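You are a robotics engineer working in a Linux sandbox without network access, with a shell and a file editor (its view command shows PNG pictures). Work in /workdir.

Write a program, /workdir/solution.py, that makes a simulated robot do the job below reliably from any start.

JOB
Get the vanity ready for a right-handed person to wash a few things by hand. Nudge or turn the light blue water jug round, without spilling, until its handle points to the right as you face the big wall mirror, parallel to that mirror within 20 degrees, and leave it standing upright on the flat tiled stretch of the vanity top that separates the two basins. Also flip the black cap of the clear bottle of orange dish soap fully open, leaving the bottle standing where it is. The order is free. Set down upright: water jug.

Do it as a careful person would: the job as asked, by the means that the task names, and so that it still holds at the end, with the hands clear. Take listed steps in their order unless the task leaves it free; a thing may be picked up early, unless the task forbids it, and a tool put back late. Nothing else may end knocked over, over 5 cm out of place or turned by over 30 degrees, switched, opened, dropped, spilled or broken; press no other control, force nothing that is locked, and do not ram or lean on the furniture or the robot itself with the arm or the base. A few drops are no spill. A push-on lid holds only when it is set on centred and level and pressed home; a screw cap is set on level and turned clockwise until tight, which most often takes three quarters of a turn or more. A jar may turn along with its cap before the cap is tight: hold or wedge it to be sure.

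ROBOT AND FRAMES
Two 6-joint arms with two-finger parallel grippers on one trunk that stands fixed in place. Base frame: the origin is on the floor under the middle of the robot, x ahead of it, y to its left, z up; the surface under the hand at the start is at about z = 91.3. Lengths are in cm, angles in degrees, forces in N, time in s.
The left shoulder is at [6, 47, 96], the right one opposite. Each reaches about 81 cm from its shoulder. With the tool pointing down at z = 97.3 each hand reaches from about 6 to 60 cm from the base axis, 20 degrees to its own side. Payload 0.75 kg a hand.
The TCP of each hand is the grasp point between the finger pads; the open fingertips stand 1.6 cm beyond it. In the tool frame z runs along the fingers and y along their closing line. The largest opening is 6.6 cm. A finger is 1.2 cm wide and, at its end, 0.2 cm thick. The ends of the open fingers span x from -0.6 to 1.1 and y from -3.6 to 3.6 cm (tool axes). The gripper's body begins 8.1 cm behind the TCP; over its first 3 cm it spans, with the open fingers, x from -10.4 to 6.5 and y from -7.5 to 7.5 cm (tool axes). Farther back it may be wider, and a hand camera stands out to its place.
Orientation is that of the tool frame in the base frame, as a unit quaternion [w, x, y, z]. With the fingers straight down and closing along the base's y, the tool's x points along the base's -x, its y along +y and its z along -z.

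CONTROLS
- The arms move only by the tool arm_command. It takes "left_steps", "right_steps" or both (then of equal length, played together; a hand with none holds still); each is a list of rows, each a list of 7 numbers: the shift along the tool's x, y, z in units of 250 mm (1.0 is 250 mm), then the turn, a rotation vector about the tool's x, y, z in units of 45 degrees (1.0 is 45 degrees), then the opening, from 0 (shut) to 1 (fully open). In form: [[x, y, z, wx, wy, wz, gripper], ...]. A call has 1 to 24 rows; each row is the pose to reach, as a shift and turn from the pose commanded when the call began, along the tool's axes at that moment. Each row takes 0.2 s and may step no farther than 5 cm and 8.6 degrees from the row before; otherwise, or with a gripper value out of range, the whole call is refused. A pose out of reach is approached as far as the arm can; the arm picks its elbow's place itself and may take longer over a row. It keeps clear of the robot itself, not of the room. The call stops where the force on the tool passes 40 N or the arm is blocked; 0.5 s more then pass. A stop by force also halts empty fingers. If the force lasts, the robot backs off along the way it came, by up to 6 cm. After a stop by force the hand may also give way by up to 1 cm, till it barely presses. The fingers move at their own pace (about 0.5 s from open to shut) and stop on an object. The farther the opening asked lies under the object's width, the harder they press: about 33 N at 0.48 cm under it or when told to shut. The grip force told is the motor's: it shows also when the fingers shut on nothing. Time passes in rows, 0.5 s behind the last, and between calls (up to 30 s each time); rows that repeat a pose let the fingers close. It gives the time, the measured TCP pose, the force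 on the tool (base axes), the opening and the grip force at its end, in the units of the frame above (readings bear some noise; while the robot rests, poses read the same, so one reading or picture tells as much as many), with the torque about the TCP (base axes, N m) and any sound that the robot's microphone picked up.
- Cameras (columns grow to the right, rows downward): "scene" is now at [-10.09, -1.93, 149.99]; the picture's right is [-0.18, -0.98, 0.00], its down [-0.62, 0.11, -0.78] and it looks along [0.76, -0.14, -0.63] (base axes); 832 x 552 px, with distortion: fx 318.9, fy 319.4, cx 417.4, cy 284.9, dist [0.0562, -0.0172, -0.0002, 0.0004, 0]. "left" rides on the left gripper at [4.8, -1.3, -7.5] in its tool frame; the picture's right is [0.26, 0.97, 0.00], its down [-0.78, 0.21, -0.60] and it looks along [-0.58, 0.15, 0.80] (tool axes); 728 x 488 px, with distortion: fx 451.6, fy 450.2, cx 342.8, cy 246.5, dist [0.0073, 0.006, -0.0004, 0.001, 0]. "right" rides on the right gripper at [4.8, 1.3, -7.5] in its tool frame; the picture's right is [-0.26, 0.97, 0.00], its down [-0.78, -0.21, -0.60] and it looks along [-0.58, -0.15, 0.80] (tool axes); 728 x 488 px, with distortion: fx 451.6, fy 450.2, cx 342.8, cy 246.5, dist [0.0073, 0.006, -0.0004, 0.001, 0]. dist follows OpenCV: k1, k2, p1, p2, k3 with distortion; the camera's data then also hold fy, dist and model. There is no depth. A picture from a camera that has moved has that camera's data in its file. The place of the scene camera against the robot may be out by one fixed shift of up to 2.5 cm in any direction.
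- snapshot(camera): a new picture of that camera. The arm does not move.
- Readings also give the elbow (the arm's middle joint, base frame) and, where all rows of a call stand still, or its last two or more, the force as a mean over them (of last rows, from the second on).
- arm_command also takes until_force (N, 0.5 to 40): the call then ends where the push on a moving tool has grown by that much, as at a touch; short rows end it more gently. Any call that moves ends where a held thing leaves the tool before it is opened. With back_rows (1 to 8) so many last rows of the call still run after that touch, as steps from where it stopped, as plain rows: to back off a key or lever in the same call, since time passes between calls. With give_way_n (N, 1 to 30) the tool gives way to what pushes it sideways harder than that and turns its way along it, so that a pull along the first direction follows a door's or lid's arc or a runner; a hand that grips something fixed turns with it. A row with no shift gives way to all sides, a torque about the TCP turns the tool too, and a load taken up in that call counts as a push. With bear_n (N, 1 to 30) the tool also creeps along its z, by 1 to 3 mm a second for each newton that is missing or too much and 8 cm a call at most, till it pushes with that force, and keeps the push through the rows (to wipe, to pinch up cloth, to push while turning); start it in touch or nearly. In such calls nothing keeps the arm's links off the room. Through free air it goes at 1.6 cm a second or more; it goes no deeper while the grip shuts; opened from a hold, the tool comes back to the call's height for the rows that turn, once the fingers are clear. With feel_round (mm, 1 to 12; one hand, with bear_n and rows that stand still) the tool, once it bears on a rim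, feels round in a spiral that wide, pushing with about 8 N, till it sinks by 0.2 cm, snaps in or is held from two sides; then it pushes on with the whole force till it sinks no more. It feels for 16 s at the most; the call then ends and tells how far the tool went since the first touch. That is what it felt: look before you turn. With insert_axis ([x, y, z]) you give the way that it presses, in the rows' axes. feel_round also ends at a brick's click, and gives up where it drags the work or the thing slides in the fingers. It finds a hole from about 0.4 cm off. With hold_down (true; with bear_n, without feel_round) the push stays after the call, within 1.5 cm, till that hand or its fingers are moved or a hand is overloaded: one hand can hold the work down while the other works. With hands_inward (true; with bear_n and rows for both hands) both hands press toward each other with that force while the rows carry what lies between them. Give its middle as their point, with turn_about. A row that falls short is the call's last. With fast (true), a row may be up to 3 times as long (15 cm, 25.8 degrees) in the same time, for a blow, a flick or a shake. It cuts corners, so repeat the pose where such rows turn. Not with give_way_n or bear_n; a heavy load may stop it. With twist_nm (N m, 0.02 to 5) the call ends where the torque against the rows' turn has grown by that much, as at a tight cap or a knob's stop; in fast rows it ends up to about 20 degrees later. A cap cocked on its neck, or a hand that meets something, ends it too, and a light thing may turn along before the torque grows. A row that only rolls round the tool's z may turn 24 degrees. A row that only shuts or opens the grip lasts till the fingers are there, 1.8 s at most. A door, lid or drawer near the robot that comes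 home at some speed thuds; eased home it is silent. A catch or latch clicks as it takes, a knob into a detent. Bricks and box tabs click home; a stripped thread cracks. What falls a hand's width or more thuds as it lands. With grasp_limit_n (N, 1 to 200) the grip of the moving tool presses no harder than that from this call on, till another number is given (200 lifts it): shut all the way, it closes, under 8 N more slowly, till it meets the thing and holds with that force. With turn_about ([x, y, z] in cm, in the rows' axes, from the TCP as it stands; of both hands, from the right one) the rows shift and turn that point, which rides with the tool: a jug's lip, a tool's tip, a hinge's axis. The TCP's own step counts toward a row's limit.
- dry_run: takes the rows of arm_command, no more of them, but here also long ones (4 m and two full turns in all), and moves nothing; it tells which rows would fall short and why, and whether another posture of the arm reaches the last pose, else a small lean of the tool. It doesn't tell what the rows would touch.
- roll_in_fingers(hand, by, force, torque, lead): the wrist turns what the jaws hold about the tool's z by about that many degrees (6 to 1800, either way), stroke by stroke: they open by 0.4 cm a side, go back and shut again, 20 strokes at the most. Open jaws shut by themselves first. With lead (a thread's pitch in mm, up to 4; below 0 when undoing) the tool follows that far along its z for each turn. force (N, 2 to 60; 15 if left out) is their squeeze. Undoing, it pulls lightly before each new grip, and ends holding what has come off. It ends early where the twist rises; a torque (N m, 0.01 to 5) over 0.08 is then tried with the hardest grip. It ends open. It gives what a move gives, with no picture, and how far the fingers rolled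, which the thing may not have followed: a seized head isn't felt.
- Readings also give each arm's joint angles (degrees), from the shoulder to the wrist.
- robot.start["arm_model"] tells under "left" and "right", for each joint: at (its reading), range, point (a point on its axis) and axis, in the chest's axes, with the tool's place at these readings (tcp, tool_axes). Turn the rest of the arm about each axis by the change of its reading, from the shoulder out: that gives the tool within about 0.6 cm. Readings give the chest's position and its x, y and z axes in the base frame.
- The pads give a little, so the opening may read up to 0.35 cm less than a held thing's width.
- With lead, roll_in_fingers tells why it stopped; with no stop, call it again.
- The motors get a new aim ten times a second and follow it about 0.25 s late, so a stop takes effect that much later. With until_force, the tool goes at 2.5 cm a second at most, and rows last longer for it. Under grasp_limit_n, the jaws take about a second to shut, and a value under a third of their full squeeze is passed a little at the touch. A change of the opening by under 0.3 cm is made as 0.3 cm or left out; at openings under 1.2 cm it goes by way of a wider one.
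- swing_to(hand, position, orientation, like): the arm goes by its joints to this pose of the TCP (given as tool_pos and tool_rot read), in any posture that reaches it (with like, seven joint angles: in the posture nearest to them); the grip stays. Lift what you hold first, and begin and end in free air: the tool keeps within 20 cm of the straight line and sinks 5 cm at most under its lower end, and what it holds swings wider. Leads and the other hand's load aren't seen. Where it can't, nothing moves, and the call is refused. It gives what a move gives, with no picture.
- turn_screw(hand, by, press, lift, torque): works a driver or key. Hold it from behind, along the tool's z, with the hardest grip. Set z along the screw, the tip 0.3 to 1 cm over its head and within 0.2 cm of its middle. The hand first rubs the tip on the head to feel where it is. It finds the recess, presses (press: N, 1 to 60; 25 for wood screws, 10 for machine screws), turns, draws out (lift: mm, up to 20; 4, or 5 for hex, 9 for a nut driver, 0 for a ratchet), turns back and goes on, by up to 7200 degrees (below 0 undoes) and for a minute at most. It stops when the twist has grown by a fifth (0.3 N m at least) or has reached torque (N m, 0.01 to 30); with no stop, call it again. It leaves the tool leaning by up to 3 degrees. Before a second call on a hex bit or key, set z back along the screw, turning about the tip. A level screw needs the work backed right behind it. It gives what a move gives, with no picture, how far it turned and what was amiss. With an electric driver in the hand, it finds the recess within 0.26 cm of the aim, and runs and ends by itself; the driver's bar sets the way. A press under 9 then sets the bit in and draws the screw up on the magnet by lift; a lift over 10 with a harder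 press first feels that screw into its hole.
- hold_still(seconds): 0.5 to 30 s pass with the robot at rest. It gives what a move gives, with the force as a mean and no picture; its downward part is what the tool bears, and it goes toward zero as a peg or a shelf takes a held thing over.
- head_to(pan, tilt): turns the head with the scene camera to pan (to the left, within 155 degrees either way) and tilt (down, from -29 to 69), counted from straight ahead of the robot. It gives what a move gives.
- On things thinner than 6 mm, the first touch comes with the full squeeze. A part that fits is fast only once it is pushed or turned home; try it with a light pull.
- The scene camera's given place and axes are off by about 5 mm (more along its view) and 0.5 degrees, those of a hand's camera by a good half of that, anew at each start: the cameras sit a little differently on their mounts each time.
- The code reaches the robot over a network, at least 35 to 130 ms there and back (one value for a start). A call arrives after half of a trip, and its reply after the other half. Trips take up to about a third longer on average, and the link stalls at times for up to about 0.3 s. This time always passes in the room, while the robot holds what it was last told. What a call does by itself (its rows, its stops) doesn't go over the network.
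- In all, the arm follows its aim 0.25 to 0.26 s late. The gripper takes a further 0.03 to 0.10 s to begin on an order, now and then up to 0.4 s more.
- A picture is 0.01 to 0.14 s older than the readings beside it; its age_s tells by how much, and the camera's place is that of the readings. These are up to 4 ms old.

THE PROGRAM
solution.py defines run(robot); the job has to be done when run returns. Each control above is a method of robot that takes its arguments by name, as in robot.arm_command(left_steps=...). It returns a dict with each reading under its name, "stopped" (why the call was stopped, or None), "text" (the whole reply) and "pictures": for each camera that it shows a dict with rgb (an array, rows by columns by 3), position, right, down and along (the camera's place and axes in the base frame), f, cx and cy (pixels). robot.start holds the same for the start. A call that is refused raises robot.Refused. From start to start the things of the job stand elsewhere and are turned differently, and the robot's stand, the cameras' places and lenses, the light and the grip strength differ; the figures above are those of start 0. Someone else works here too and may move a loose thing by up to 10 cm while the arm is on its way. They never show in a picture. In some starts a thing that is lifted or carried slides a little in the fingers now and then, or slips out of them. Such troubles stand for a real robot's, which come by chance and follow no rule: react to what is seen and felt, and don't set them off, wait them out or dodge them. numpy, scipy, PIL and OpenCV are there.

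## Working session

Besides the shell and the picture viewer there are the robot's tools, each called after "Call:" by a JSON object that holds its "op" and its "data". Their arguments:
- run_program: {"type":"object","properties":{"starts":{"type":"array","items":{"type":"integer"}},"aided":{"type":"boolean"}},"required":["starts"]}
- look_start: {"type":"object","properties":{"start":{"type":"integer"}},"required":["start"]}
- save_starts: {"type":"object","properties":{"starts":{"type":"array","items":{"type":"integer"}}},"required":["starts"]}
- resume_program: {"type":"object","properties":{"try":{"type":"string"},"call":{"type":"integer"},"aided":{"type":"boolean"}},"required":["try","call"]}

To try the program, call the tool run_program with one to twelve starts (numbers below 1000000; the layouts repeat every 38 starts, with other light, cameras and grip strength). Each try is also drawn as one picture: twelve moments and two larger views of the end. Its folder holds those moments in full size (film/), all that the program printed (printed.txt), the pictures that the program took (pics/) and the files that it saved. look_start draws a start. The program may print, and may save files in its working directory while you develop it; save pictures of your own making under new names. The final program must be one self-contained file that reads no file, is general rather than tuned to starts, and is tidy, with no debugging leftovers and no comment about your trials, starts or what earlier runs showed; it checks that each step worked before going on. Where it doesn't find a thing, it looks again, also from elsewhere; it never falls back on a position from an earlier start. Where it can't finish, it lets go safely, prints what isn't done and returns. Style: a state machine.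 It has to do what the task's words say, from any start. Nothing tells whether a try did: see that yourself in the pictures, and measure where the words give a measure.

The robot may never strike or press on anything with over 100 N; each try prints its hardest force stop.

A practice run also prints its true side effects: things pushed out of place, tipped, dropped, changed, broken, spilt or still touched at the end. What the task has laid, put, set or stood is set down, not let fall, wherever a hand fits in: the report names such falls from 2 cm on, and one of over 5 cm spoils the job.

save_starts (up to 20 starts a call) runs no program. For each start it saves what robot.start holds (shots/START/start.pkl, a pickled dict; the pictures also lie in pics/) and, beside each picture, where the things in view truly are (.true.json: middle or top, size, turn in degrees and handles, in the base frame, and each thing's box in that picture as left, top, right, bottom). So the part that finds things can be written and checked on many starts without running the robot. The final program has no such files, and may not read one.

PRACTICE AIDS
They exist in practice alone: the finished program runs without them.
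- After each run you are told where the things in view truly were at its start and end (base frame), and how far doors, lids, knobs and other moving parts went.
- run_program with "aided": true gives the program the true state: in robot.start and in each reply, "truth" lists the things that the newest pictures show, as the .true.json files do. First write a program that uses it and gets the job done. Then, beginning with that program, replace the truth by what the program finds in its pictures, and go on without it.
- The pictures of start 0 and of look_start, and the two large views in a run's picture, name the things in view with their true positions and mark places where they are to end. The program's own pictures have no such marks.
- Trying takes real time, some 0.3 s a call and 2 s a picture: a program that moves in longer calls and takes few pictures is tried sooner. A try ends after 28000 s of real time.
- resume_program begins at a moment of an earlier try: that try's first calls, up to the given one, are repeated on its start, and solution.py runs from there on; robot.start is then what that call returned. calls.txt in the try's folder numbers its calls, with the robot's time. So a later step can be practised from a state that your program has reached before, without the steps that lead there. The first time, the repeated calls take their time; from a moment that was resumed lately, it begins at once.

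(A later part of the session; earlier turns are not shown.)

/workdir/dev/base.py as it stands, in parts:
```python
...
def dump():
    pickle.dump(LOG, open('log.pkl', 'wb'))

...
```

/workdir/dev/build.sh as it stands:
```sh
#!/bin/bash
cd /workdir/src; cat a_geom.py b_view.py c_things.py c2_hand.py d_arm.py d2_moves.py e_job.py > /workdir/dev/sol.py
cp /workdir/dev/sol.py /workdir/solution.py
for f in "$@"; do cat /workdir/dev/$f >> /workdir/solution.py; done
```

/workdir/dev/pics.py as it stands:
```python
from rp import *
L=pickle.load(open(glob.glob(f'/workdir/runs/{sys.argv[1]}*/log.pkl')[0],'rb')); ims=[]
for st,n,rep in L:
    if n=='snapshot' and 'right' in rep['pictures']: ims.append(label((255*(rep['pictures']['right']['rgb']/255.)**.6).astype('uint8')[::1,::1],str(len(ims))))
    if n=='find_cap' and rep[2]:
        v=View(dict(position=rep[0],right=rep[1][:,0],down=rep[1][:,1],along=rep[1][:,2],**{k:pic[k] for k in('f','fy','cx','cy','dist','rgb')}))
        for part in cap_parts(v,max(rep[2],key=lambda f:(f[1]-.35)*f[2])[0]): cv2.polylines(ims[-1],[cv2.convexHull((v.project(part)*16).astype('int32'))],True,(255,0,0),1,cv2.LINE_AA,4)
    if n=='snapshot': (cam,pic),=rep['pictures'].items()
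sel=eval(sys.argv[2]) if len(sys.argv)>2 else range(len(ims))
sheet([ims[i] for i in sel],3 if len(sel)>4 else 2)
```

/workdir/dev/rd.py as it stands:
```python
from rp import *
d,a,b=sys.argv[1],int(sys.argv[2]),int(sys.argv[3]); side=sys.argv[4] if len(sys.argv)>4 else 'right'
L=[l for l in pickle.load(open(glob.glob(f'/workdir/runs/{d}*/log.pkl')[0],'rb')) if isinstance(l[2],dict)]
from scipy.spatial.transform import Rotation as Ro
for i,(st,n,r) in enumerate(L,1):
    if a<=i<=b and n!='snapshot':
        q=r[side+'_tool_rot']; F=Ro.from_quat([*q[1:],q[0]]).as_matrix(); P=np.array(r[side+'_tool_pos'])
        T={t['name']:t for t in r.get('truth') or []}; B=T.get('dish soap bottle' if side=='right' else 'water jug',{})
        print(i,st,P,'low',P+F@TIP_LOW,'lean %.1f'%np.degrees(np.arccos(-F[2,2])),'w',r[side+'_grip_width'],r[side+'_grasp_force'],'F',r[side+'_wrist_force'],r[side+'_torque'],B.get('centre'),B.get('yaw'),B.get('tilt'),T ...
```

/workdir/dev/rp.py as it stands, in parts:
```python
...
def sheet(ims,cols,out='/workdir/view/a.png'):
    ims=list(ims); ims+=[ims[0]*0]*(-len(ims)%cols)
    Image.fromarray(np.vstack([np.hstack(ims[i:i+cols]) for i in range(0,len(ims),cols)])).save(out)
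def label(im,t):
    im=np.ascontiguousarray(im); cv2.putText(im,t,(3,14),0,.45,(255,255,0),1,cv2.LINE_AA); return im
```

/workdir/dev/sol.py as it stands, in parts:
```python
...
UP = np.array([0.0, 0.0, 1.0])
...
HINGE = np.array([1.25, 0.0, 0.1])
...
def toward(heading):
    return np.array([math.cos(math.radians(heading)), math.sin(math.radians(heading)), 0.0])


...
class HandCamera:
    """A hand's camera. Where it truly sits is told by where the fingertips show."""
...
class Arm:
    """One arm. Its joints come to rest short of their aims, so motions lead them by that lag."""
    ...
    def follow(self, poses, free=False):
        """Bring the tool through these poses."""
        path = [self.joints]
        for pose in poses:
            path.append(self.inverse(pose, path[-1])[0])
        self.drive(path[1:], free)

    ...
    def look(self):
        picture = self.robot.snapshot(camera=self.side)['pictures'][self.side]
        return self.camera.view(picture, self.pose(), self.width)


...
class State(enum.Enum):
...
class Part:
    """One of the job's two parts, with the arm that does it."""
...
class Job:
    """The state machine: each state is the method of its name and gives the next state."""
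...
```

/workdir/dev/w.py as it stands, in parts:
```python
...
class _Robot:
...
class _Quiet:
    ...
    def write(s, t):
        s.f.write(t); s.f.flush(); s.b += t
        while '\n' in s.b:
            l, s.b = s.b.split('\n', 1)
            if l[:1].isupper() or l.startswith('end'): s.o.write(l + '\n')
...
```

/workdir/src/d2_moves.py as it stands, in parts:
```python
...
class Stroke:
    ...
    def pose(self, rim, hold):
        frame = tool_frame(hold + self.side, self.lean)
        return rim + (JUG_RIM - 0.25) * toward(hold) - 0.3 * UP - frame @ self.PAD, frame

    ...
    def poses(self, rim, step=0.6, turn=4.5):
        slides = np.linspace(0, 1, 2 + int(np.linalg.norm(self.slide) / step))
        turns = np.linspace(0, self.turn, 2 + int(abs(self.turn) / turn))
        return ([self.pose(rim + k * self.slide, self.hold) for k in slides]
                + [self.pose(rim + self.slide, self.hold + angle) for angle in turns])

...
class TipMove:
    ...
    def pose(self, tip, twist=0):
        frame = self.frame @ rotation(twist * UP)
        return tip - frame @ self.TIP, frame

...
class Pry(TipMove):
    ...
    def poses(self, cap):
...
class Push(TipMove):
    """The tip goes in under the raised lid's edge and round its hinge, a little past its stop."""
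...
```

Call:
{"op": "run_program", "data": {"starts": [56,301,342,383,424,465], "aided": true}}

```text
start 56: the program ran to its end; ended at 95 s after 31 calls; force stops 0; side effects: none; picture: runs/027_start56/film.png
truly, at the start (base frame, cm): water jug middle [33.4, 8.9, 98.4], turned 25.0 degrees; dish soap bottle lid middle [57.7, -31.2, 110.7], turned to -0.0 degrees (shut 0.0, open 150.0); grey cleaning cloth middle [32.9, 33.7, 92.6], its own corners [[22.5, 25.3, 86.7], [47.0, 28.9, 93.3], [46.7, 36.8, 89.5], [21.3, 41.4, 87.4]], 36% lying open; dish soap bottle middle [57.8, -31.2, 100.8], turned -62.0 degrees; window side drain stopper middle [48.5, 51.5, 80.1], slid to 0.0 (shut 0.0, open 0.8); doorway side drain stopper middle [48.5, -63.0, 80.1], slid to 0.0 (shut 0.0, open 0.8); window side cold tap middle [68.8, 42.4, 95.9], turned to 0.0 degrees (shut 0.0, open 80.0); doorway side hot tap middle [68.8, -52.1, 95.9], turned to 0.0 degrees (shut 0.0, open 80.0); orange cleaning cloth middle [42.7, -10.1, 94.5], its own corners [[39.4, -23.4, 91.6], [54.2, -11.1, 91.6], [48.4, -1.1, 91.6], [29.4, -5.0, 91.6]], 57% lying open
truly, at the end (base frame, cm): water jug middle [33.4, 8.9, 98.4], turned 25.0 degrees; dish soap bottle lid middle [60.0, -30.0, 110.8], turned to 150.0 degrees (shut 0.0, open 150.0); grey cleaning cloth middle [32.9, 33.7, 92.6], its own corners [[22.5, 25.3, 86.7], [47.0, 28.9, 93.3], [46.7, 36.8, 89.5], [21.3, 41.4, 87.4]], 36% lying open; dish soap bottle middle [57.8, -31.2, 100.8], turned -62.0 degrees; window side drain stopper middle [48.5, 51.5, 80.1], slid to 0.0 (shut 0.0, open 0.8); doorway side drain stopper middle [48.5, -63.0, 80.1], slid to 0.0 (shut 0.0, open 0.8); window side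 cold tap middle [68.8, 42.4, 95.9], turned to 0.0 degrees (shut 0.0, open 80.0); doorway side hot tap middle [68.8, -52.1, 95.9], turned to 0.0 degrees (shut 0.0, open 80.0); orange cleaning cloth middle [42.7, -10.1, 94.5], its own corners [[39.4, -23.4, 91.6], [54.2, -11.1, 91.6], [48.4, -1.1, 91.6], [29.4, -5.0, 91.6]], 57% lying open
truly, parts that move: dish soap bottle lid turns from 0 (shut) to 150 (open) degrees: -0 at the start, -0 to 150 on the way, 150 at the end; window side drain stopper slides from 0 (shut) to 8 (open) mm: 0 at the start, 0 to 0 on the way, 0 at the end; doorway side drain stopper slides from 0 (shut) to 8 (open) mm: 0 at the start, 0 to 0 on the way, 0 at the end; window side cold tap turns from 0 (shut) to 80 (open) degrees: 0 at the start, 0 to 0 on the way, 0 at the end; doorway side hot tap turns from 0 (shut) to 80 (open) degrees: 0 at the start, 0 to 0 on the way, 0 at the end; doorway side drain lift rod slides from 0 (shut) to 24 (open) mm: -0 at the start, -0 to -0 on the way, -0 at the end
The lid stands at 112 degrees
The lid stands at 154 degrees
Done: opening the cap
end t=95

start 301: the program ran to its end; ended at 96 s after 33 calls; force stops 0; side effects: none; picture: runs/027_start301/film.png
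truly, at the start (base frame, cm): water jug middle [54.4, 16.2, 98.3], turned 2.0 degrees; dish soap bottle lid middle [57.7, -36.2, 110.7], turned to -0.0 degrees (shut 0.0, open 150.0); grey cleaning cloth middle [32.9, 28.7, 92.6], its own corners [[22.5, 20.3, 86.7], [47.0, 23.9, 93.3], [46.7, 31.8, 89.5], [21.3, 36.4, 87.4]], 36% lying open; dish soap bottle middle [57.8, -36.2, 100.8], turned -62.0 degrees; orange cleaning cloth middle [42.7, -15.1, 94.5], its own corners [[39.4, -28.4, 91.6], [54.2, -16.1, 91.6], [48.4, -6.1, 91.6], [29.4, -10.0, 91.6]], 57% lying open; window side drain stopper middle [48.5, 46.5, 80.1], slid to 0.0 (shut 0.0, open 0.8); window side cold tap middle [68.8, 37.4, 95.9], turned to 0.0 degrees (shut 0.0, open 80.0); doorway side hot tap middle [68.8, -57.1, 95.9], turned to 0.0 degrees (shut 0.0, open 80.0)
truly, at the end (base frame, cm): water jug middle [54.4, 16.2, 98.3], turned 2.0 degrees; dish soap bottle lid middle [60.0, -35.0, 110.8], turned to 150.0 degrees (shut 0.0, open 150.0); grey cleaning cloth middle [32.9, 28.7, 92.6], its own corners [[22.5, 20.3, 86.7], [47.0, 23.9, 93.3], [46.7, 31.8, 89.5], [21.3, 36.4, 87.4]], 36% lying open; dish soap bottle middle [57.8, -36.2, 100.8], turned -63.0 degrees; window side drain stopper middle [48.5, 46.5, 80.1], slid to 0.0 (shut 0.0, open 0.8); orange cleaning cloth middle [42.7, -15.1, 94.5], its own corners [[39.4, -28.4, 91.6], [54.2, -16.1, 91.6], [48.4, -6.1, 91.6], [29.4, -10.0, 91.6]], 57% lying open; window side cold tap middle [68.8, 37.4, 95.9], turned to 0.0 degrees (shut 0.0, open 80.0)
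truly, parts that move: dish soap bottle lid turns from 0 (shut) to 150 (open) degrees: -0 at the start, -0 to 150 on the way, 150 at the end; window side drain stopper slides from 0 (shut) to 8 (open) mm: 0 at the start, 0 to 0 on the way, 0 at the end; window side cold tap turns from 0 (shut) to 80 (open) degrees: 0 at the start, 0 to 0 on the way, 0 at the end; doorway side hot tap turns from 0 (shut) to 80 (open) degrees: 0 at the start, 0 to 0 on the way, 0 at the end; doorway side drain lift rod slides from 0 (shut) to 24 (open) mm: -0 at the start, -0 to -0 on the way, -0 at the end; doorway side drain stopper slides from 0 (shut) to 8 (open) mm: 0 at the start, 0 to 0 on the way, 0 at the end
The lid stands at 92 degrees
The lid stands at 155 degrees
Done: opening the cap
end t=96

start 342: the program ran to its end; ended at 133 s after 43 calls; force stops 0; side effects: none; picture: runs/027_start342/film.png
truly, at the start (base frame, cm): water jug middle [43.4, 22.8, 98.3], turned 104.0 degrees; dish soap bottle lid middle [57.7, -26.2, 110.7], turned to -0.0 degrees (shut 0.0, open 150.0); grey cleaning cloth middle [32.9, 38.7, 92.6], its own corners [[22.5, 30.3, 86.7], [47.0, 33.9, 93.3], [46.7, 41.8, 89.5], [21.3, 46.4, 87.4]], 36% lying open; dish soap bottle middle [57.8, -26.2, 100.8], turned -62.0 degrees; window side drain stopper middle [48.5, 56.5, 80.1], slid to 0.0 (shut 0.0, open 0.8); doorway side drain stopper middle [48.5, -58.0, 80.1], slid to 0.0 (shut 0.0, open 0.8); doorway side hot tap middle [68.8, -47.1, 95.9], turned to 0.0 degrees (shut 0.0, open 80.0); window side cold tap middle [68.8, 47.4, 95.9], turned to 0.0 degrees (shut 0.0, open 80.0)
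truly, at the end (base frame, cm): water jug middle [43.4, 22.8, 98.3], turned 104.0 degrees; dish soap bottle lid middle [60.0, -25.1, 110.8], turned to 150.0 degrees (shut 0.0, open 150.0); grey cleaning cloth middle [32.9, 38.7, 92.6], its own corners [[22.5, 30.3, 86.7], [47.0, 33.9, 93.3], [46.7, 41.8, 89.5], [21.3, 46.4, 87.4]], 36% lying open; dish soap bottle middle [57.8, -26.2, 100.8], turned -63.0 degrees; window side drain stopper middle [48.5, 56.5, 80.1], slid to 0.0 (shut 0.0, open 0.8); doorway side drain stopper middle [48.5, -58.0, 80.1], slid to 0.0 (shut 0.0, open 0.8); window side cold tap middle [68.8, 47.4, 95.9], turned to 0.0 degrees (shut 0.0, open 80.0); doorway side hot tap middle [68.8, -47.1, 95.9], turned to 0.0 degrees (shut 0.0, open 80.0)
truly, parts that move: dish soap bottle lid turns from 0 (shut) to 150 (open) degrees: -0 at the start, -0 to 150 on the way, 150 at the end; window side drain stopper slides from 0 (shut) to 8 (open) mm: 0 at the start, 0 to 0 on the way, 0 at the end; doorway side drain stopper slides from 0 (shut) to 8 (open) mm: 0 at the start, 0 to 0 on the way, 0 at the end; doorway side hot tap turns from 0 (shut) to 80 (open) degrees: 0 at the start, 0 to 0 on the way, 0 at the end; window side cold tap turns from 0 (shut) to 80 (open) degrees: 0 at the start, 0 to 0 on the way, 0 at the end; doorway side drain lift rod slides from 0 (shut) to 24 (open) mm: -0 at the start, -0 to -0 on the way, -0 at the end; doorway side cold tap turns from 0 (shut) to 80 (open) degrees: 0 at the start, 0 to 0 on the way, 0 at the end
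The lid stands at 61 degrees
The lid stands at 79 degrees
The lid stands at 155 degrees
Done: opening the cap
end t=133

start 383: the program ran to its end; ended at 96 s after 32 calls; force stops 0; side effects: none; picture: runs/027_start383/film.png
truly, at the start (base frame, cm): water jug middle [32.4, 16.3, 98.4], turned -13.0 degrees; dish soap bottle lid middle [57.7, -26.2, 110.7], turned to -0.0 degrees (shut 0.0, open 150.0); grey cleaning cloth middle [32.9, 38.7, 92.6], its own corners [[22.5, 30.3, 86.7], [47.0, 33.9, 93.3], [46.7, 41.8, 89.5], [21.3, 46.4, 87.4]], 36% lying open; dish soap bottle middle [57.8, -26.2, 100.8], turned -62.0 degrees; window side drain stopper middle [48.5, 56.5, 80.1], slid to 0.0 (shut 0.0, open 0.8); doorway side drain stopper middle [48.5, -58.0, 80.1], slid to 0.0 (shut 0.0, open 0.8); measuring tub lid middle [32.4, -88.8, 111.8], turned -60.0 degrees; doorway side hot tap middle [68.8, -47.1, 95.9], turned to 0.0 degrees (shut 0.0, open 80.0); window side cold tap middle [68.8, 47.4, 95.9], turned to 0.0 degrees (shut 0.0, open 80.0); measuring tub middle [32.4, -88.8, 101.3], turned -60.0 degrees
truly, at the end (base frame, cm): water jug middle [32.4, 16.3, 98.4], turned -13.0 degrees; dish soap bottle lid middle [60.0, -25.0, 110.8], turned to 150.0 degrees (shut 0.0, open 150.0); grey cleaning cloth middle [32.9, 38.7, 92.6], its own corners [[22.5, 30.3, 86.7], [47.0, 33.9, 93.3], [46.7, 41.8, 89.5], [21.3, 46.4, 87.4]], 36% lying open; dish soap bottle middle [57.8, -26.2, 100.8], turned -61.0 degrees; window side drain stopper middle [48.5, 56.5, 80.1], slid to 0.0 (shut 0.0, open 0.8); doorway side drain stopper middle [48.5, -58.0, 80.1], slid to 0.0 (shut 0.0, open 0.8); measuring tub lid middle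 [32.4, -88.8, 111.8], turned -60.0 degrees; window side cold tap middle [68.8, 47.4, 95.9], turned to 0.0 degrees (shut 0.0, open 80.0); doorway side hot tap middle [68.8, -47.1, 95.9], turned to 0.0 degrees (shut 0.0, open 80.0); measuring tub middle [32.4, -88.8, 101.3], turned -60.0 degrees
truly, parts that move: dish soap bottle lid turns from 0 (shut) to 150 (open) degrees: -0 at the start, -0 to 150 on the way, 150 at the end; window side drain stopper slides from 0 (shut) to 8 (open) mm: 0 at the start, 0 to 0 on the way, 0 at the end; doorway side drain stopper slides from 0 (shut) to 8 (open) mm: 0 at the start, 0 to 0 on the way, 0 at the end; doorway side hot tap turns from 0 (shut) to 80 (open) degrees: 0 at the start, 0 to 0 on the way, 0 at the end; window side cold tap turns from 0 (shut) to 80 (open) degrees: 0 at the start, 0 to 0 on the way, 0 at the end; doorway side cold tap turns from 0 (shut) to 80 (open) degrees: 0 at the start, 0 to 0 on the way, 0 at the end
The lid stands at 95 degrees
The lid stands at 155 degrees
Done: opening the cap
end t=96

start 424: the program ran to its end; ended at 94 s after 32 calls; force stops 0; side effects: none; picture: runs/027_start424/film.png
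truly, at the start (base frame, cm): water jug middle [46.6, 17.8, 98.3], turned 116.0 degrees; dish soap bottle lid middle [57.7, -31.2, 110.7], turned to -0.0 degrees (shut 0.0, open 150.0); grey cleaning cloth middle [32.9, 33.7, 92.6], its own corners [[22.5, 25.3, 86.7], [47.0, 28.9, 93.3], [46.7, 36.8, 89.5], [21.3, 41.4, 87.4]], 36% lying open; dish soap bottle middle [57.8, -31.2, 100.8], turned -62.0 degrees; window side drain stopper middle [48.5, 51.5, 80.1], slid to 0.0 (shut 0.0, open 0.8); doorway side drain stopper middle [48.5, -63.0, 80.1], slid to 0.0 (shut 0.0, open 0.8); window side cold tap middle [68.8, 42.4, 95.9], turned to 0.0 degrees (shut 0.0, open 80.0); doorway side hot tap middle [68.8, -52.1, 95.9], turned to 0.0 degrees (shut 0.0, open 80.0); orange cleaning cloth middle [42.7, -10.1, 94.5], its own corners [[39.4, -23.4, 91.6], [54.2, -11.1, 91.6], [48.4, -1.1, 91.6], [29.4, -5.0, 91.6]], 57% lying open
truly, at the end (base frame, cm): water jug middle [46.6, 17.8, 98.3], turned 116.0 degrees; dish soap bottle lid middle [60.0, -30.0, 110.8], turned to 150.0 degrees (shut 0.0, open 150.0); grey cleaning cloth middle [32.9, 33.7, 92.6], its own corners [[22.5, 25.3, 86.7], [47.0, 28.9, 93.3], [46.7, 36.8, 89.5], [21.3, 41.4, 87.4]], 36% lying open; dish soap bottle middle [57.8, -31.2, 100.8], turned -62.0 degrees; window side drain stopper middle [48.5, 51.5, 80.1], slid to 0.0 (shut 0.0, open 0.8); window side cold tap middle [68.8, 42.4, 95.9], turned to 0.0 degrees (shut 0.0, open 80.0); doorway side drain stopper middle [48.5, -63.0, 80.1], slid to 0.0 (shut 0.0, open 0.8); doorway side hot tap middle [68.8, -52.1, 95.9], turned to 0.0 degrees (shut 0.0, open 80.0); orange cleaning cloth middle [42.7, -10.1, 94.5], its own corners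 [[39.4, -23.4, 91.6], [54.2, -11.1, 91.6], [48.4, -1.1, 91.6], [29.4, -5.0, 91.6]], 57% lying open
truly, parts that move: dish soap bottle lid turns from 0 (shut) to 150 (open) degrees: -0 at the start, -0 to 150 on the way, 150 at the end; window side drain stopper slides from 0 (shut) to 8 (open) mm: 0 at the start, 0 to 0 on the way, 0 at the end; doorway side drain stopper slides from 0 (shut) to 8 (open) mm: 0 at the start, 0 to 0 on the way, 0 at the end; window side cold tap turns from 0 (shut) to 80 (open) degrees: 0 at the start, 0 to 0 on the way, 0 at the end; doorway side hot tap turns from 0 (shut) to 80 (open) degrees: 0 at the start, 0 to 0 on the way, 0 at the end; doorway side drain lift rod slides from 0 (shut) to 24 (open) mm: -0 at the start, -0 to -0 on the way, -0 at the end; doorway side cold tap turns from 0 (shut) to 80 (open) degrees: 0 at the start, 0 to 0 on the way, 0 at the end
The lid stands at 67 degrees
The lid stands at 152 degrees
Done: opening the cap
end t=94

start 465: the program ran to its end; ended at 93 s after 32 calls; force stops 0; side effects: none; picture: runs/027_start465/film.png
truly, at the start (base frame, cm): water jug middle [36.9, 17.6, 98.3], turned -36.0 degrees; dish soap bottle lid middle [57.7, -31.2, 110.7], turned to -0.0 degrees (shut 0.0, open 150.0); grey cleaning cloth middle [32.9, 33.7, 92.6], its own corners [[22.5, 25.3, 86.7], [47.0, 28.9, 93.3], [46.7, 36.8, 89.5], [21.3, 41.4, 87.4]], 36% lying open; dish soap bottle middle [57.8, -31.2, 100.8], turned -62.0 degrees; window side drain stopper middle [48.5, 51.5, 80.1], slid to 0.0 (shut 0.0, open 0.8); doorway side drain stopper middle [48.5, -63.0, 80.1], slid to 0.0 (shut 0.0, open 0.8); window side cold tap middle [68.8, 42.4, 95.9],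 turned to 0.0 degrees (shut 0.0, open 80.0); doorway side hot tap middle [68.8, -52.1, 95.9], turned to 0.0 degrees (shut 0.0, open 80.0); orange cleaning cloth middle [42.7, -10.1, 94.5], its own corners [[39.4, -23.4, 91.6], [54.2, -11.1, 91.6], [48.4, -1.1, 91.6], [29.4, -5.0, 91.6]], 57% lying open
truly, at the end (base frame, cm): water jug middle [36.9, 17.6, 98.3], turned -36.0 degrees; dish soap bottle lid middle [60.0, -30.0, 110.8], turned to 150.0 degrees (shut 0.0, open 150.0); grey cleaning cloth middle [32.9, 33.7, 92.6], its own corners [[22.5, 25.3, 86.7], [47.0, 28.9, 93.3], [46.7, 36.8, 89.5], [21.3, 41.4, 87.4]], 36% lying open; dish soap bottle middle [57.8, -31.2, 100.8], turned -63.0 degrees; window side drain stopper middle [48.5, 51.5, 80.1], slid to 0.0 (shut 0.0, open 0.8); window side cold tap middle [68.8, 42.4, 95.9], turned to 0.0 degrees (shut 0.0, open 80.0); doorway side drain stopper middle [48.5, -63.0, 80.1], slid to 0.0 (shut 0.0, open 0.8); doorway side hot tap middle [68.8, -52.1, 95.9], turned to 0.0 degrees (shut 0.0, open 80.0); orange cleaning cloth middle [42.7, -10.1, 94.5], its own corners [[39.4, -23.4, 91.6], [54.2, -11.1, 91.6], [48.4, -1.1, 91.6], [29.4, -5.0, 91.6]], 57% lying open
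truly, parts that move: dish soap bottle lid turns from 0 (shut) to 150 (open) degrees: -0 at the start, -0 to 150 on the way, 150 at the end; window side drain stopper slides from 0 (shut) to 8 (open) mm: 0 at the start, 0 to 0 on the way, 0 at the end; doorway side drain stopper slides from 0 (shut) to 8 (open) mm: 0 at the start, 0 to 0 on the way, 0 at the end; window side cold tap turns from 0 (shut) to 80 (open) degrees: 0 at the start, 0 to 0 on the way, 0 at the end; doorway side hot tap turns from 0 (shut) to 80 (open) degrees: 0 at the start, 0 to 0 on the way, 0 at the end; doorway side drain lift rod slides from 0 (shut) to 24 (open) mm: -0 at the start, -0 to -0 on the way, -0 at the end; doorway side cold tap turns from 0 (shut) to 80 (open) degrees: 0 at the start, 0 to 0 on the way, 0 at the end
The lid stands at 99 degrees
The lid stands at 157 degrees
Done: opening the cap
end t=93
```

```bash
cd /workdir/dev; sed -n '/^pry_lid/,$p' ../runs/027_start342/full.txt | cut -c1-230; python3 rd.py 027_start342 17 42; python3 pics.py 027_start342 "[4,5,6,7,8,9]"
```

```text
pry_lid t=11 call 6
   find_cap [ 57.4  -27.5  110.15  -0.22   1.02  25.84  -0.21] share 1.00  | J[43.4, 22.8, 98.3] y104.0 t0 B[57.8, -26.2, 100.8] y-62.0 t0 L-0.0
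   place 1 moves, miss [-0.02  0.04  0.1 ] askew 0.8
   find_cap [ 57.45 -27.45 110.11  -0.5    1.09  24.95   0.21] share 0.99  | J[43.4, 22.8, 98.3] y104.0 t0 B[57.8, -26.2, 100.8] y-62.0 t0 L-0.0
   place 2 moves, miss [-0.02  0.07  0.04] askew 1.5
   moved 59 4.0 t0 B[57.8, -26.2, 100.8] y-63.0 t0 L62.8
check_lid t=43 call 17
   find_cap [ 58.13 -26.88 110.84   1.62  -1.33  24.7   61.26] share 0.95 [(-24, 31), (27, 27), (61, 64), (61, 66), (89, 30), (167, 25)] | J[43.4, 22.8, 98.3] y104.0 t0 B[57.8, -26.2, 100.8] y-63.0 t0 L62.8
The lid stands at 61 degrees
push_lid t=46 call 19
   find_cap [ 57.81 -27.17 111.16   0.11  -0.87  25.09  59.94] share 0.97  | J[43.4, 22.8, 98.3] y104.0 t0 B[57.8, -26.2, 100.8] y-63.0 t0 L62.8
   place 1 moves, miss [ 0.    0.09 -0.01] askew 0.4
   find_cap [ 57.77 -27.17 111.05   0.19  -0.68  25.76  59.78] share 0.96  | J[43.4, 22.8, 98.3] y104.0 t0 B[57.8, -26.2, 100.8] y-63.0 t0 L62.8
   place 1 moves, miss [-0.06 -0.02 -0.11] askew 0.8
   moved 59 4.0 t0 B[58.6, -25.7, 101.0] y-63.0 t6 L68.1
check_lid t=79 call 28
   find_cap [ 58.14 -26.88 110.88   1.22  -0.68  24.48  78.7 ] share 0.95 [(-15, 33), (-11, 30), (79, 69), (79, 69), (80, 67), (146, 21)] | J[43.4, 22.8, 98.3] y104.0 t0 B[57.8, -26.2, 100.8] y-63.0 t0 L81.9
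The lid stands at 79 degrees
push_lid t=83 call 30
   find_cap [ 57.85 -27.21 111.22   0.55  -0.78  26.18  77.26] share 0.96  | J[43.4, 22.8, 98.3] y104.0 t0 B[57.8, -26.2, 100.8] y-63.0 t0 L81.9
   place 1 moves, miss [-0.07 -0.01 -0.12] askew 0.5
   find_cap [ 57.78 -27.16 111.05   0.25  -0.94  25.47  76.72] share 0.96  | J[43.4, 22.8, 98.3] y104.0 t0 B[57.8, -26.2, 100.8] y-63.0 t0 L81.9
   place 1 moves, miss [0.05 0.12 0.06] askew 0.5
   moved 62 .0 t0 B[57.8, -26.2, 100.8] y-63.0 t0 L150.0
check_lid t=118 call 39
   find_cap [ 58.15 -26.92 110.88   1.3   -0.6   29.04 155.37] share 0.74 [(-18, 35), (-11, 33), (67, 22), (89, 26), (137, 27), (155, 45)] | J[43.4, 22.8, 98.3] y104.0 t0 B[57.8, -26.2, 100.8] y-63.0 t0 L150.0
The lid stands at 155 degrees
Done: opening the cap
end t=133
17 pry_lid [ 50.9  -33.14 116.21] low [ 52.34 -32.44 115.96] lean 88.9 w 3.19 0.0 F [15.6, 3.4, -1.3] [0.2, -0.22, 0.25] [57.8, -26.2, 100.8] -63.0 0 62.8
18 check_lid [ 57.18 -32.81 114.75] low [ 57.56 -31.28 114.38] lean 85.7 w 6.59 0.0 F [-18.8, 3.6, -3.7] [0.04, -0.06, -0.42] [57.8, -26.2, 100.8] -63.0 0 62.8
20 push_lid [ 53.43 -31.23 116.14] low [ 54.74 -30.42 115.64] lean 71.7 w 3.19 0.1 F [17.3, -0.5, 3.4] [0.14, 0.17, 0.34] [57.8, -26.2, 100.8] -63.0 0 62.8
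22 push_lid [ 54.93 -29.99 114.57] low [ 56.24 -29.18 114.07] lean 71.7 w 3.19 0.0 F [-14.0, -3.5, -3.0] [-0.05, 0.14, 0.38] [57.8, -26.2, 100.8] -63.0 0 62.8
24 push_lid [ 55.39 -29.56 114.36] low [ 56.69 -28.75 113.85] lean 71.3 w 3.19 0.1 F [-14.4, -4.6, -3.5] [0.11, 0.15, 0.37] [57.8, -26.2, 100.8] -63.0 0 62.8
25 push_lid [ 57.74 -27.68 115.1 ] low [ 59.05 -26.86 114.6 ] lean 71.9 w 3.19 0.1 F [-15.8, -3.1, -4.8] [0.09, -0.04, -0.11] [57.9, -26.1, 100.8] -63.0 1 67.1
26 push_lid [ 60.05 -26.71 114.23] low [ 61.36 -25.89 113.73] lean 71.9 w 3.19 0.1 F [11.3, 2.1, -2.1] [-0.11, -0.12, -0.24] [58.8, -25.6, 101.0] -63.0 7 67.4
27 push_lid [ 59.49 -26.94 115.37] low [ 60.8  -26.12 114.87] lean 72.0 w 3.19 0.0 F [1.3, 2.1, -8.4] [0.06, -0.15, -0.35] [58.6, -25.7, 101.0] -63.0 6 68.1
28 push_lid [ 56.39 -29.43 120.78] low [ 57.69 -28.6  120.29] lean 72.0 w 3.19 0.0 F [2.0, 2.1, -9.3] [0.18, -0.18, -0.31] [57.8, -26.2, 100.8] -63.0 0 81.9
29 check_lid [ 57.91 -32.43 115.58] low [ 58.29 -30.9  115.21] lean 85.8 w 6.59 0.2 F [-19.7, 3.4, -4.5] [-0.24, -0.03, -0.39] [57.8, -26.2, 100.8] -63.0 0 81.9
31 push_lid [ 53.43 -31.33 116.58] low [ 54.74 -30.51 116.08] lean 71.9 w 3.19 0.2 F [17.4, -0.1, 4.1] [-0.02, 0.16, 0.37] [57.8, -26.2, 100.8] -63.0 0 81.9
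33 push_lid [ 54.93 -30.13 114.96] low [ 56.24 -29.31 114.46] lean 71.8 w 3.19 0.0 F [-13.8, -3.9, -3.0] [-0.06, 0.16, 0.37] [57.8, -26.2, 100.8] -63.0 0 81.9
35 push_lid [ 55.52 -29.5  115.01] low [ 56.83 -28.68 114.51] lean 71.9 w 3.19 0.0 F [-13.7, -4.2, -4.3] [0.13, 0.12, 0.37] [57.8, -26.2, 100.8] -63.0 0 81.9
36 push_lid [ 57.75 -27.54 115.06] low [ 59.06 -26.72 114.57] lean 72.1 w 3.19 0.0 F [-14.6, -4.1, -4.0] [0.12, 0.16, 0.4] [57.8, -26.2, 100.8] -63.0 0 81.9
37 push_lid [ 59.99 -26.73 114.32] low [ 61.3  -25.92 113.83] lean 72.2 w 3.19 0.1 F [-13.8, -3.2, -1.7] [-0.08, 0.15, 0.31] [57.8, -26.2, 100.8] -63.0 0 150.0
38 push_lid [ 59.46 -26.95 115.59] low [ 60.77 -26.13 115.1 ] lean 72.2 w 3.19 0.0 F [9.8, 4.4, -2.4] [0.08, -0.14, -0.35] [57.8, -26.2, 100.8] -63.0 0 150.0
39 push_lid [ 56.45 -29.39 120.98] low [ 57.76 -28.57 120.48] lean 71.9 w 3.19 0.0 F [2.9, 2.3, -8.0] [0.12, -0.21, -0.29] [57.8, -26.2, 100.8] -63.0 0 150.0
40 check_lid [ 57.71 -32.39 115.59] low [ 58.09 -30.86 115.22] lean 85.6 w 6.59 0.1 F [-16.6, 2.5, -3.0] [-0.24, -0.04, -0.36] [57.8, -26.2, 100.8] -63.0 0 150.0
42 check_lid [ 29.72 -46.81 116.27] low [ 29.97 -46.79 114.67] lean 0.8 w 6.59 0.1 F [12.7, -1.7, 8.6] [0.11, -0.38, 0.01] [57.8, -26.2, 100.8] -63.0 0 150.0
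```

View /workdir/view/a.png

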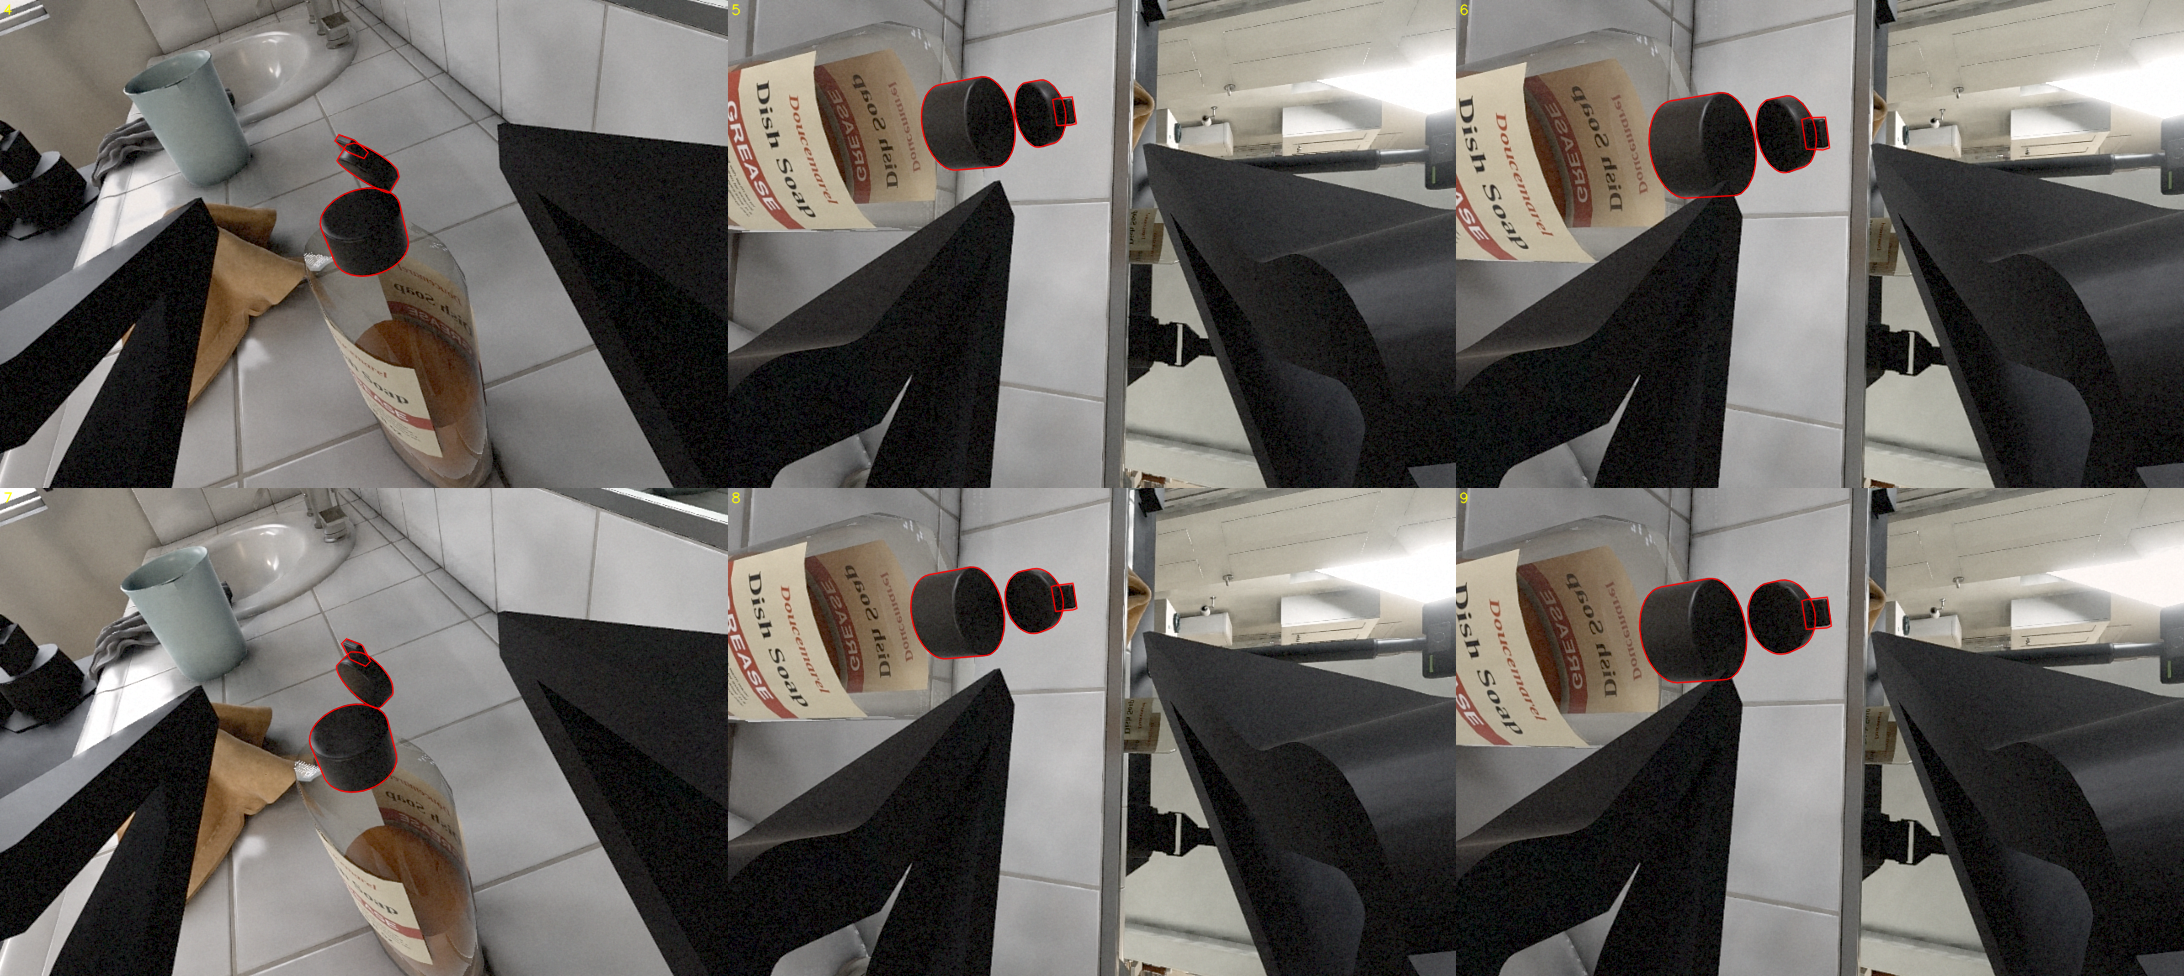

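```bash
cd /workdir/dev; cat x4.py; cat ../runs/027_start342/calls.txt | sed -n 18,30p; ls x*.py
```

```text
# ---- experiment: the push in pieces
_follow0=Arm.follow
def _f4(s,poses,free=False):
    if _S['state']!='push_lid' or len(poses)<13: return _follow0(s,poses,free)
    job=_J[0]; h=job.cap+HINGE[0]*toward(job.hinge)+HINGE[2]*UP; b=toward(job.hinge)
    cmd=s.command
    def pieces(rows):
        for i in range(0,len(rows),2):
            cmd(rows[i:i+2]); P,F=s.pose(); t=P+F@Push.TIP-h; k=min(i+1,len(poses)-1); w=poses[k][0]+poses[k][1]@Push.TIP-h
            B=_T['dish soap bottle']; l=_T['dish soap bottle lid']
            print('Piece want %.2f %.2f tip %.2f %.2f side %.2f | lid %s tilt %s at %s'%(w@b,w[2],t@b,t[2],t@np.cross(UP,b),l.get('now'),B['tilt'],B['centre'][:2]))
    s.command=pieces; _follow0(s,poses,free); s.command=cmd
Arm.follow=_f4
_J=[]; _i0=Job.__init__
def _i4(s,r): _i0(s,r); _J.append(s)
Job.__init__=_i4
18 45.5 s arm_command
19 45.6 s snapshot
20 57.3 s arm_command
21 57.4 s snapshot
22 60.2 s arm_command
23 60.3 s snapshot
24 62.9 s arm_command
25 68.4 s arm_command
26 73.8 s arm_command
27 76.8 s arm_command
28 78.8 s arm_command
29 83.2 s arm_command
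30 83.2 s snapshot
x1.py
x2.py
x3.py
x4.py
```

```bash
cd /workdir/dev; cat x1.py x2.py; grep gloss ../runs/027_start342/full.txt; python3 - <<'E'
import pickle
L=pickle.load(open('/workdir/runs/027_start342/log.pkl','rb'))
L=[l for l in L if isinstance(l[2],dict)]
print(L[23][2].keys())
E
```

```text
# ---- experiment: least grip that opens the catch
class _Lim(_Robot):
    limit=200
    def __getattr__(s,n):
        f=_Robot.__getattr__(s,n)
        if n!='arm_command': return f
        def call(**k):
            r=f(grasp_limit_n=s.limit,**k); _S['g']=r['right_grasp_force']; _S['r']=r; return r
        return call
def lid(): return _T['dish soap bottle lid']['now']
def run(robot):
    R=_Lim(robot); J=Job(R); J.part=J.parts[1]; arm=J.right
    for t in robot.start['truth']: _T[t['name']]=t
    out=[]
    try:
        _,J.cap=J.search(find_bottle,'b'); J.hinge=28
        outward=heading_of(J.cap-arm.shoulder)
        arm.reach(arm.camera.pose_facing(J.cap,18,tool_frame(outward+15,lean,180)) for lean in (58,66,74))
        J.see_cap((0,),7)
        for R.limit in (10,14,18,22,26,200):
            J.part.tries=0; J.lid=0
            J.hinge=_T['dish soap bottle']['yaw']+90
            J.grip_lid(); g=_S['g']; w=arm.width; J.lever_lid()
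            out.append((g,w,lid()))
            if lid()>5: break
    finally:
        print('RESULT',out); _pk.dump(_L,open('log.pkl','wb'))

# ---- experiment: twist a flat fingertip under the tab
def lid(): return _T['dish soap bottle lid']['now']
def run(robot):
    R=_Robot(robot); J=Job(R); J.part=J.parts[1]; arm=J.right
    for t in robot.start['truth']: _T[t['name']]=t
    try:
        _,J.cap=J.search(find_bottle,'b'); J.hinge=28; skew=5; W=3.2
        outward=heading_of(J.cap-arm.shoulder)
        arm.reach(arm.camera.pose_facing(J.cap,18,tool_frame(outward+15,lean,180)) for lean in (58,66,74))
        J.see_cap((0,),7)
        F=tool_frame(J.hinge+skew,89,90); a=toward(J.hinge+skew); b=np.cross(UP,a)
        E=np.array([TIP_LOW[0],-W/2-.2,1.6]); side=1.3*math.sin(math.radians(skew))-.62
        def pt(al,z): return J.cap+al*a+side*b+z*UP
        def st(tag):
            p,f=arm.pose(); d=p+f@E-J.cap
            print('S',tag,'a %.2f b %.2f z %.2f'%(d@a,d@b-side,d[2]),'w',arm.width,'turn',rotation_vector(F.T@f).round(),_truth()[-46:],_L[-1][2].get('right_wrist_force') if isinstance(_L[-1][2],dict) else '')
        arm.reach([(pt(-5,2.5)-F@E,F)]); J.see_cap((0,),3.5); st('far')
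        arm.grip(W)
        arm.place(E,pt(-2.8,.4),F,.3); J.see_cap((0,),2); st('near')
        arm.place(E,pt(-2.1,.4),F,.12); J.see_cap((0,),1.5); st('nearer')
        arm.glide((pt(-.7,.4)-F@E,F),step=.3); st('in'); arm.look()
        arm.glide((pt(-.7,-.4)-F@E,F),step=.1,free=False); st('down'); arm.look()
        for t0,t1 in ((0,20),(20,35),(35,50),(50,70)):
            arm.follow([(pt(-.7,-.4)-f@E,f) for f in (F@rotation(t*UP) for t in np.arange(t0+5,t1+1,5))]); st('twist %d'%t1)
        arm.look()
        arm.follow([(pt(-.7,.2)-f@E,f) for f in (F@rotation(t*UP) for t in np.arange(65,-1,-5))]); st('back'); arm.look()
    finally:
        print('RESULT',lid()); _pk.dump(_L,open('log.pkl','wb'))
   gloss from 43: 0.336 at 26, others 0.059
dict_keys(['stopped', 'time_s', 'left_tool_pos', 'left_tool_rot', 'left_wrist_force', 'left_torque', 'left_grip_width', 'left_grasp_force', 'left_joint angles', 'left_elbow', 'right_tool_pos', 'right_tool_rot', 'right_wrist_force', 'right_torque', 'right_grip_width', 'right_grasp_force', 'right_joint angles', 'right_elbow', "right joints allow a turn about the tool's z of", 'chest position', 'chest axes', 'head pan, tilt', 'truth', 'pictures'])
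```

Call:
{"op": "save_starts", "data": {"starts": [342,75]}}

```text
shots/342: start.pkl, pics/000_scene.true.json, pics/000_right.true.json, pics/000_left.true.json
shots/75: start.pkl, pics/000_scene.true.json, pics/000_right.true.json, pics/000_left.true.json
```

```bash
cd /workdir/dev; cat > replay.py <<'E'
# replay a logged run offline up to call N and write an experiment file that restores the right arm's state
from rp import *
import base64
run,N=sys.argv[1],int(sys.argv[2]); n=int(run.split('start')[1])
L=[l for l in pickle.load(open(f'/workdir/runs/{run}/log.pkl','rb')) if isinstance(l[2],dict)]
class Stop(BaseException): pass
class Rb:
    class Refused(Exception): pass
    start=pickle.load(open(f'/workdir/shots/{n}/start.pkl','rb')); k=0
    def __getattr__(s,name):
        def call(**kw):
            if s.k==N: raise Stop
            st,nm,rep=L[s.k]; assert nm==name,(s.k,nm,name); s.k+=1; return rep
        return call
J=Job(Rb())
if L[0][0]=='find_bottle': J.parts=J.parts[1:]
try: J.run()
except Stop: pass
a=J.right; d=dict(a.__dict__); d.pop('robot'); d['camera']=a.camera.__dict__
conv=lambda o:{k:conv(v) for k,v in o.items()} if isinstance(o,dict) else ('A',o.tolist()) if isinstance(o,np.ndarray) else type(o)(conv(v) for v in o) if isinstance(o,(list,tuple)) else o.item() if isinstance(o,np.generic) else o
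S=conv(dict(arm=d,cap=J.cap,hinge=J.hinge,lid=J.lid))
open('xs.py','w').write(f'''
_ST={S!r}
def _un(o): return {{k:_un(v) for k,v in o.items()}} if isinstance(o,dict) else np.array(o[1]) if isinstance(o,tuple) and len(o)==2 and o[0]=='A' else type(o)(_un(v) for v in o) if isinstance(o,(list,tuple)) else o
def restore(robot):
    S=_un(_ST); R=_Robot(robot); J=Job.__new__(Job); a=Arm.__new__(Arm); a.__dict__.update(S['arm']); a.robot=R
    c=HandCamera.__new__(HandCamera); c.__dict__.update(a.camera); a.camera=c
    J.robot=R; J.right=a; J.cap,J.hinge,J.lid=S['cap'],S['hinge'],S['lid']; J.part=Part('cap',a,State.FIND_BOTTLE); J.pried=True; J.pushed=False
    for t in robot.start['truth']: _T[t['name']]=t
    return J
''')
print(J.cap,J.hinge,J.lid,a.lag)
E
python3 replay.py 027_start342 24
cat > x5.py <<'E'

def run(robot):
    J=restore(robot); s=J.right
    try:
        move=Push(J.hinge,61.26,15,72); poses=move.poses(J.cap)[1:]
        h=J.cap+HINGE[0]*toward(J.hinge)+HINGE[2]*UP; b=toward(J.hinge); cmd=s.command
        def pieces(rows):
            cuts=[0,14,17,20,22,24,27,30,34,38]
            for i,j in zip(cuts,cuts[1:]):
                cmd(rows[i:j]); P,F=s.pose(); t=P+F@Push.TIP-h; k=min(j-1,len(poses)-1); w=poses[k][0]+poses[k][1]@Push.TIP-h
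                B=_T['dish soap bottle']; l=_T['dish soap bottle lid']
                print('Piece %d want %.2f %.2f tip %.2f %.2f (r %.2f a %.0f) side %.2f | lid %s tilt %s at %s'%(j,w@b,w[2],t@b,t[2],np.hypot(t@b,t[2]),np.degrees(np.arctan2(t[2],-t@b)),t@np.cross(UP,b),l.get('now'),B['tilt'],B['centre'][:2]))
                s.look()
        s.command=pieces; s.follow(poses)
    finally: _pk.dump(_L,open('log.pkl','wb'))
E
bash build.sh w.py xs.py x5.py
```

```text
The lid stands at 61 degrees
[ 57.77 -27.17 111.05] 26.0 59.775388504581336 {1: array([-0.02, -0.37, -0.45, -0.32, -0.37,  0.37]), -1: array([ 0.17,  1.76,  0.53, -0.38,  0.09,  0.29])}
```

Call:
{"op": "resume_program", "data": {"try": "027_start342", "call": 24, "aided": true}}

```text
start 342: the program ran to its end; ended at 77 s after 18 calls; force stops 0; side effects: dish soap lid is still touched; picture: runs/029_start342/film.png
truly, at the start (base frame, cm): water jug middle [43.4, 22.8, 98.3], turned 104.0 degrees; dish soap bottle lid middle [57.7, -26.2, 110.7], turned to -0.0 degrees (shut 0.0, open 150.0); grey cleaning cloth middle [32.9, 38.7, 92.6], its own corners [[22.5, 30.3, 86.7], [47.0, 33.9, 93.3], [46.7, 41.8, 89.5], [21.3, 46.4, 87.4]], 36% lying open; dish soap bottle middle [57.8, -26.2, 100.8], turned -62.0 degrees; window side drain stopper middle [48.5, 56.5, 80.1], slid to 0.0 (shut 0.0, open 0.8); doorway side drain stopper middle [48.5, -58.0, 80.1], slid to 0.0 (shut 0.0, open 0.8); doorway side hot tap middle [68.8, -47.1, 95.9], turned to 0.0 degrees (shut 0.0, open 80.0); window side cold tap middle [68.8, 47.4, 95.9], turned to 0.0 degrees (shut 0.0, open 80.0)
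truly, at the end (base frame, cm): water jug middle [43.4, 22.8, 98.3], turned 104.0 degrees; dish soap bottle lid middle [60.4, -24.7, 111.7], turned to 63.3 degrees (shut 0.0, open 150.0); dish soap bottle middle [58.6, -25.7, 101.0], turned -63.0 degrees; grey cleaning cloth middle [32.9, 38.7, 92.6], its own corners [[22.5, 30.3, 86.7], [47.0, 33.9, 93.3], [46.7, 41.8, 89.5], [21.3, 46.4, 87.4]], 36% lying open; doorway side hot tap middle [68.8, -47.1, 95.9], turned to 0.0 degrees (shut 0.0, open 80.0); orange cleaning cloth middle [42.7, -5.1, 94.5], its own corners [[39.4, -18.4, 91.6], [54.2, -6.1, 91.6], [48.4, 3.9, 91.6], [29.4, 0.0, 91.6]], 57% lying open; doorway side drain lift rod middle [72.1, -58.0, 97.3], slid to -0.0 (shut 0.0, open 2.4); window side drain stopper middle [48.5, 56.5, 80.1], slid to 0.0 (shut 0.0, open 0.8); window side cold tap middle [68.8, 47.4, 95.9], turned to 0.0 degrees (shut 0.0, open 80.0)
truly, parts that move: dish soap bottle lid turns from 0 (shut) to 150 (open) degrees: -0 at the start, -0 to 63.3 on the way, 63.3 at the end; window side drain stopper slides from 0 (shut) to 8 (open) mm: 0 at the start, 0 to 0 on the way, 0 at the end; doorway side drain stopper slides from 0 (shut) to 8 (open) mm: 0 at the start, 0 to 0 on the way, 0 at the end; doorway side hot tap turns from 0 (shut) to 80 (open) degrees: 0 at the start, 0 to 0 on the way, 0 at the end; window side cold tap turns from 0 (shut) to 80 (open) degrees: 0 at the start, 0 to 0 on the way, 0 at the end; doorway side drain lift rod slides from 0 (shut) to 24 (open) mm: -0 at the start, -0 to -0 on the way, -0 at the end; doorway side cold tap turns from 0 (shut) to 80 (open) degrees: 0 at the start, 0 to 0 on the way, 0 at the end
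Piece 14 want -1.65 1.21 tip -1.64 1.11 (r 1.98 a 34) side 0.03 | lid 62.8 tilt 0 at [57.8, -26.2]
Piece 17 want -1.40 1.50 tip -1.38 1.35 (r 1.93 a 44) side 0.04 | lid 62.8 tilt 0 at [57.8, -26.2]
Piece 20 want -1.09 1.74 tip -1.10 1.62 (r 1.96 a 56) side 0.07 | lid 62.9 tilt 0 at [57.8, -26.2]
Piece 22 want -0.86 1.85 tip -0.87 1.71 (r 1.91 a 63) side 0.05 | lid 62.9 tilt 1 at [57.9, -26.1]
Piece 24 want -0.62 1.94 tip -0.72 1.72 (r 1.86 a 67) side 0.03 | lid 63.0 tilt 1 at [57.9, -26.1]
Piece 27 want -0.25 2.03 tip -0.31 1.88 (r 1.91 a 80) side -0.13 | lid 63.1 tilt 2 at [58.1, -26.0]
Piece 30 want 0.14 2.04 tip 0.13 1.89 (r 1.90 a 94) side -0.00 | lid 63.1 tilt 3 at [58.2, -25.9]
Piece 34 want 0.64 1.94 tip 0.66 1.97 (r 2.08 a 108) side 0.10 | lid 63.2 tilt 5 at [58.4, -25.8]
Piece 38 want 1.10 1.73 tip 1.13 1.46 (r 1.84 a 128) side -0.02 | lid 63.3 tilt 6 at [58.6, -25.7]
```

```bash
cd /workdir/dev; python3 - <<'E'
from rp import *
L=pickle.load(open('/workdir/runs/029_start342/log.pkl','rb')); ims=[]
for st,n,rep in L:
    if n=='snapshot':
        im=(255*(rep['pictures']['right']['rgb']/255.)**.45).clip(0,255).astype('uint8')[40:300,150:480]
        ims.append(label(cv2.resize(im,None,fx=2,fy=2,interpolation=cv2.INTER_CUBIC),str(len(ims))))
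sheet(ims,3)
E
```

```text
(no output)
```

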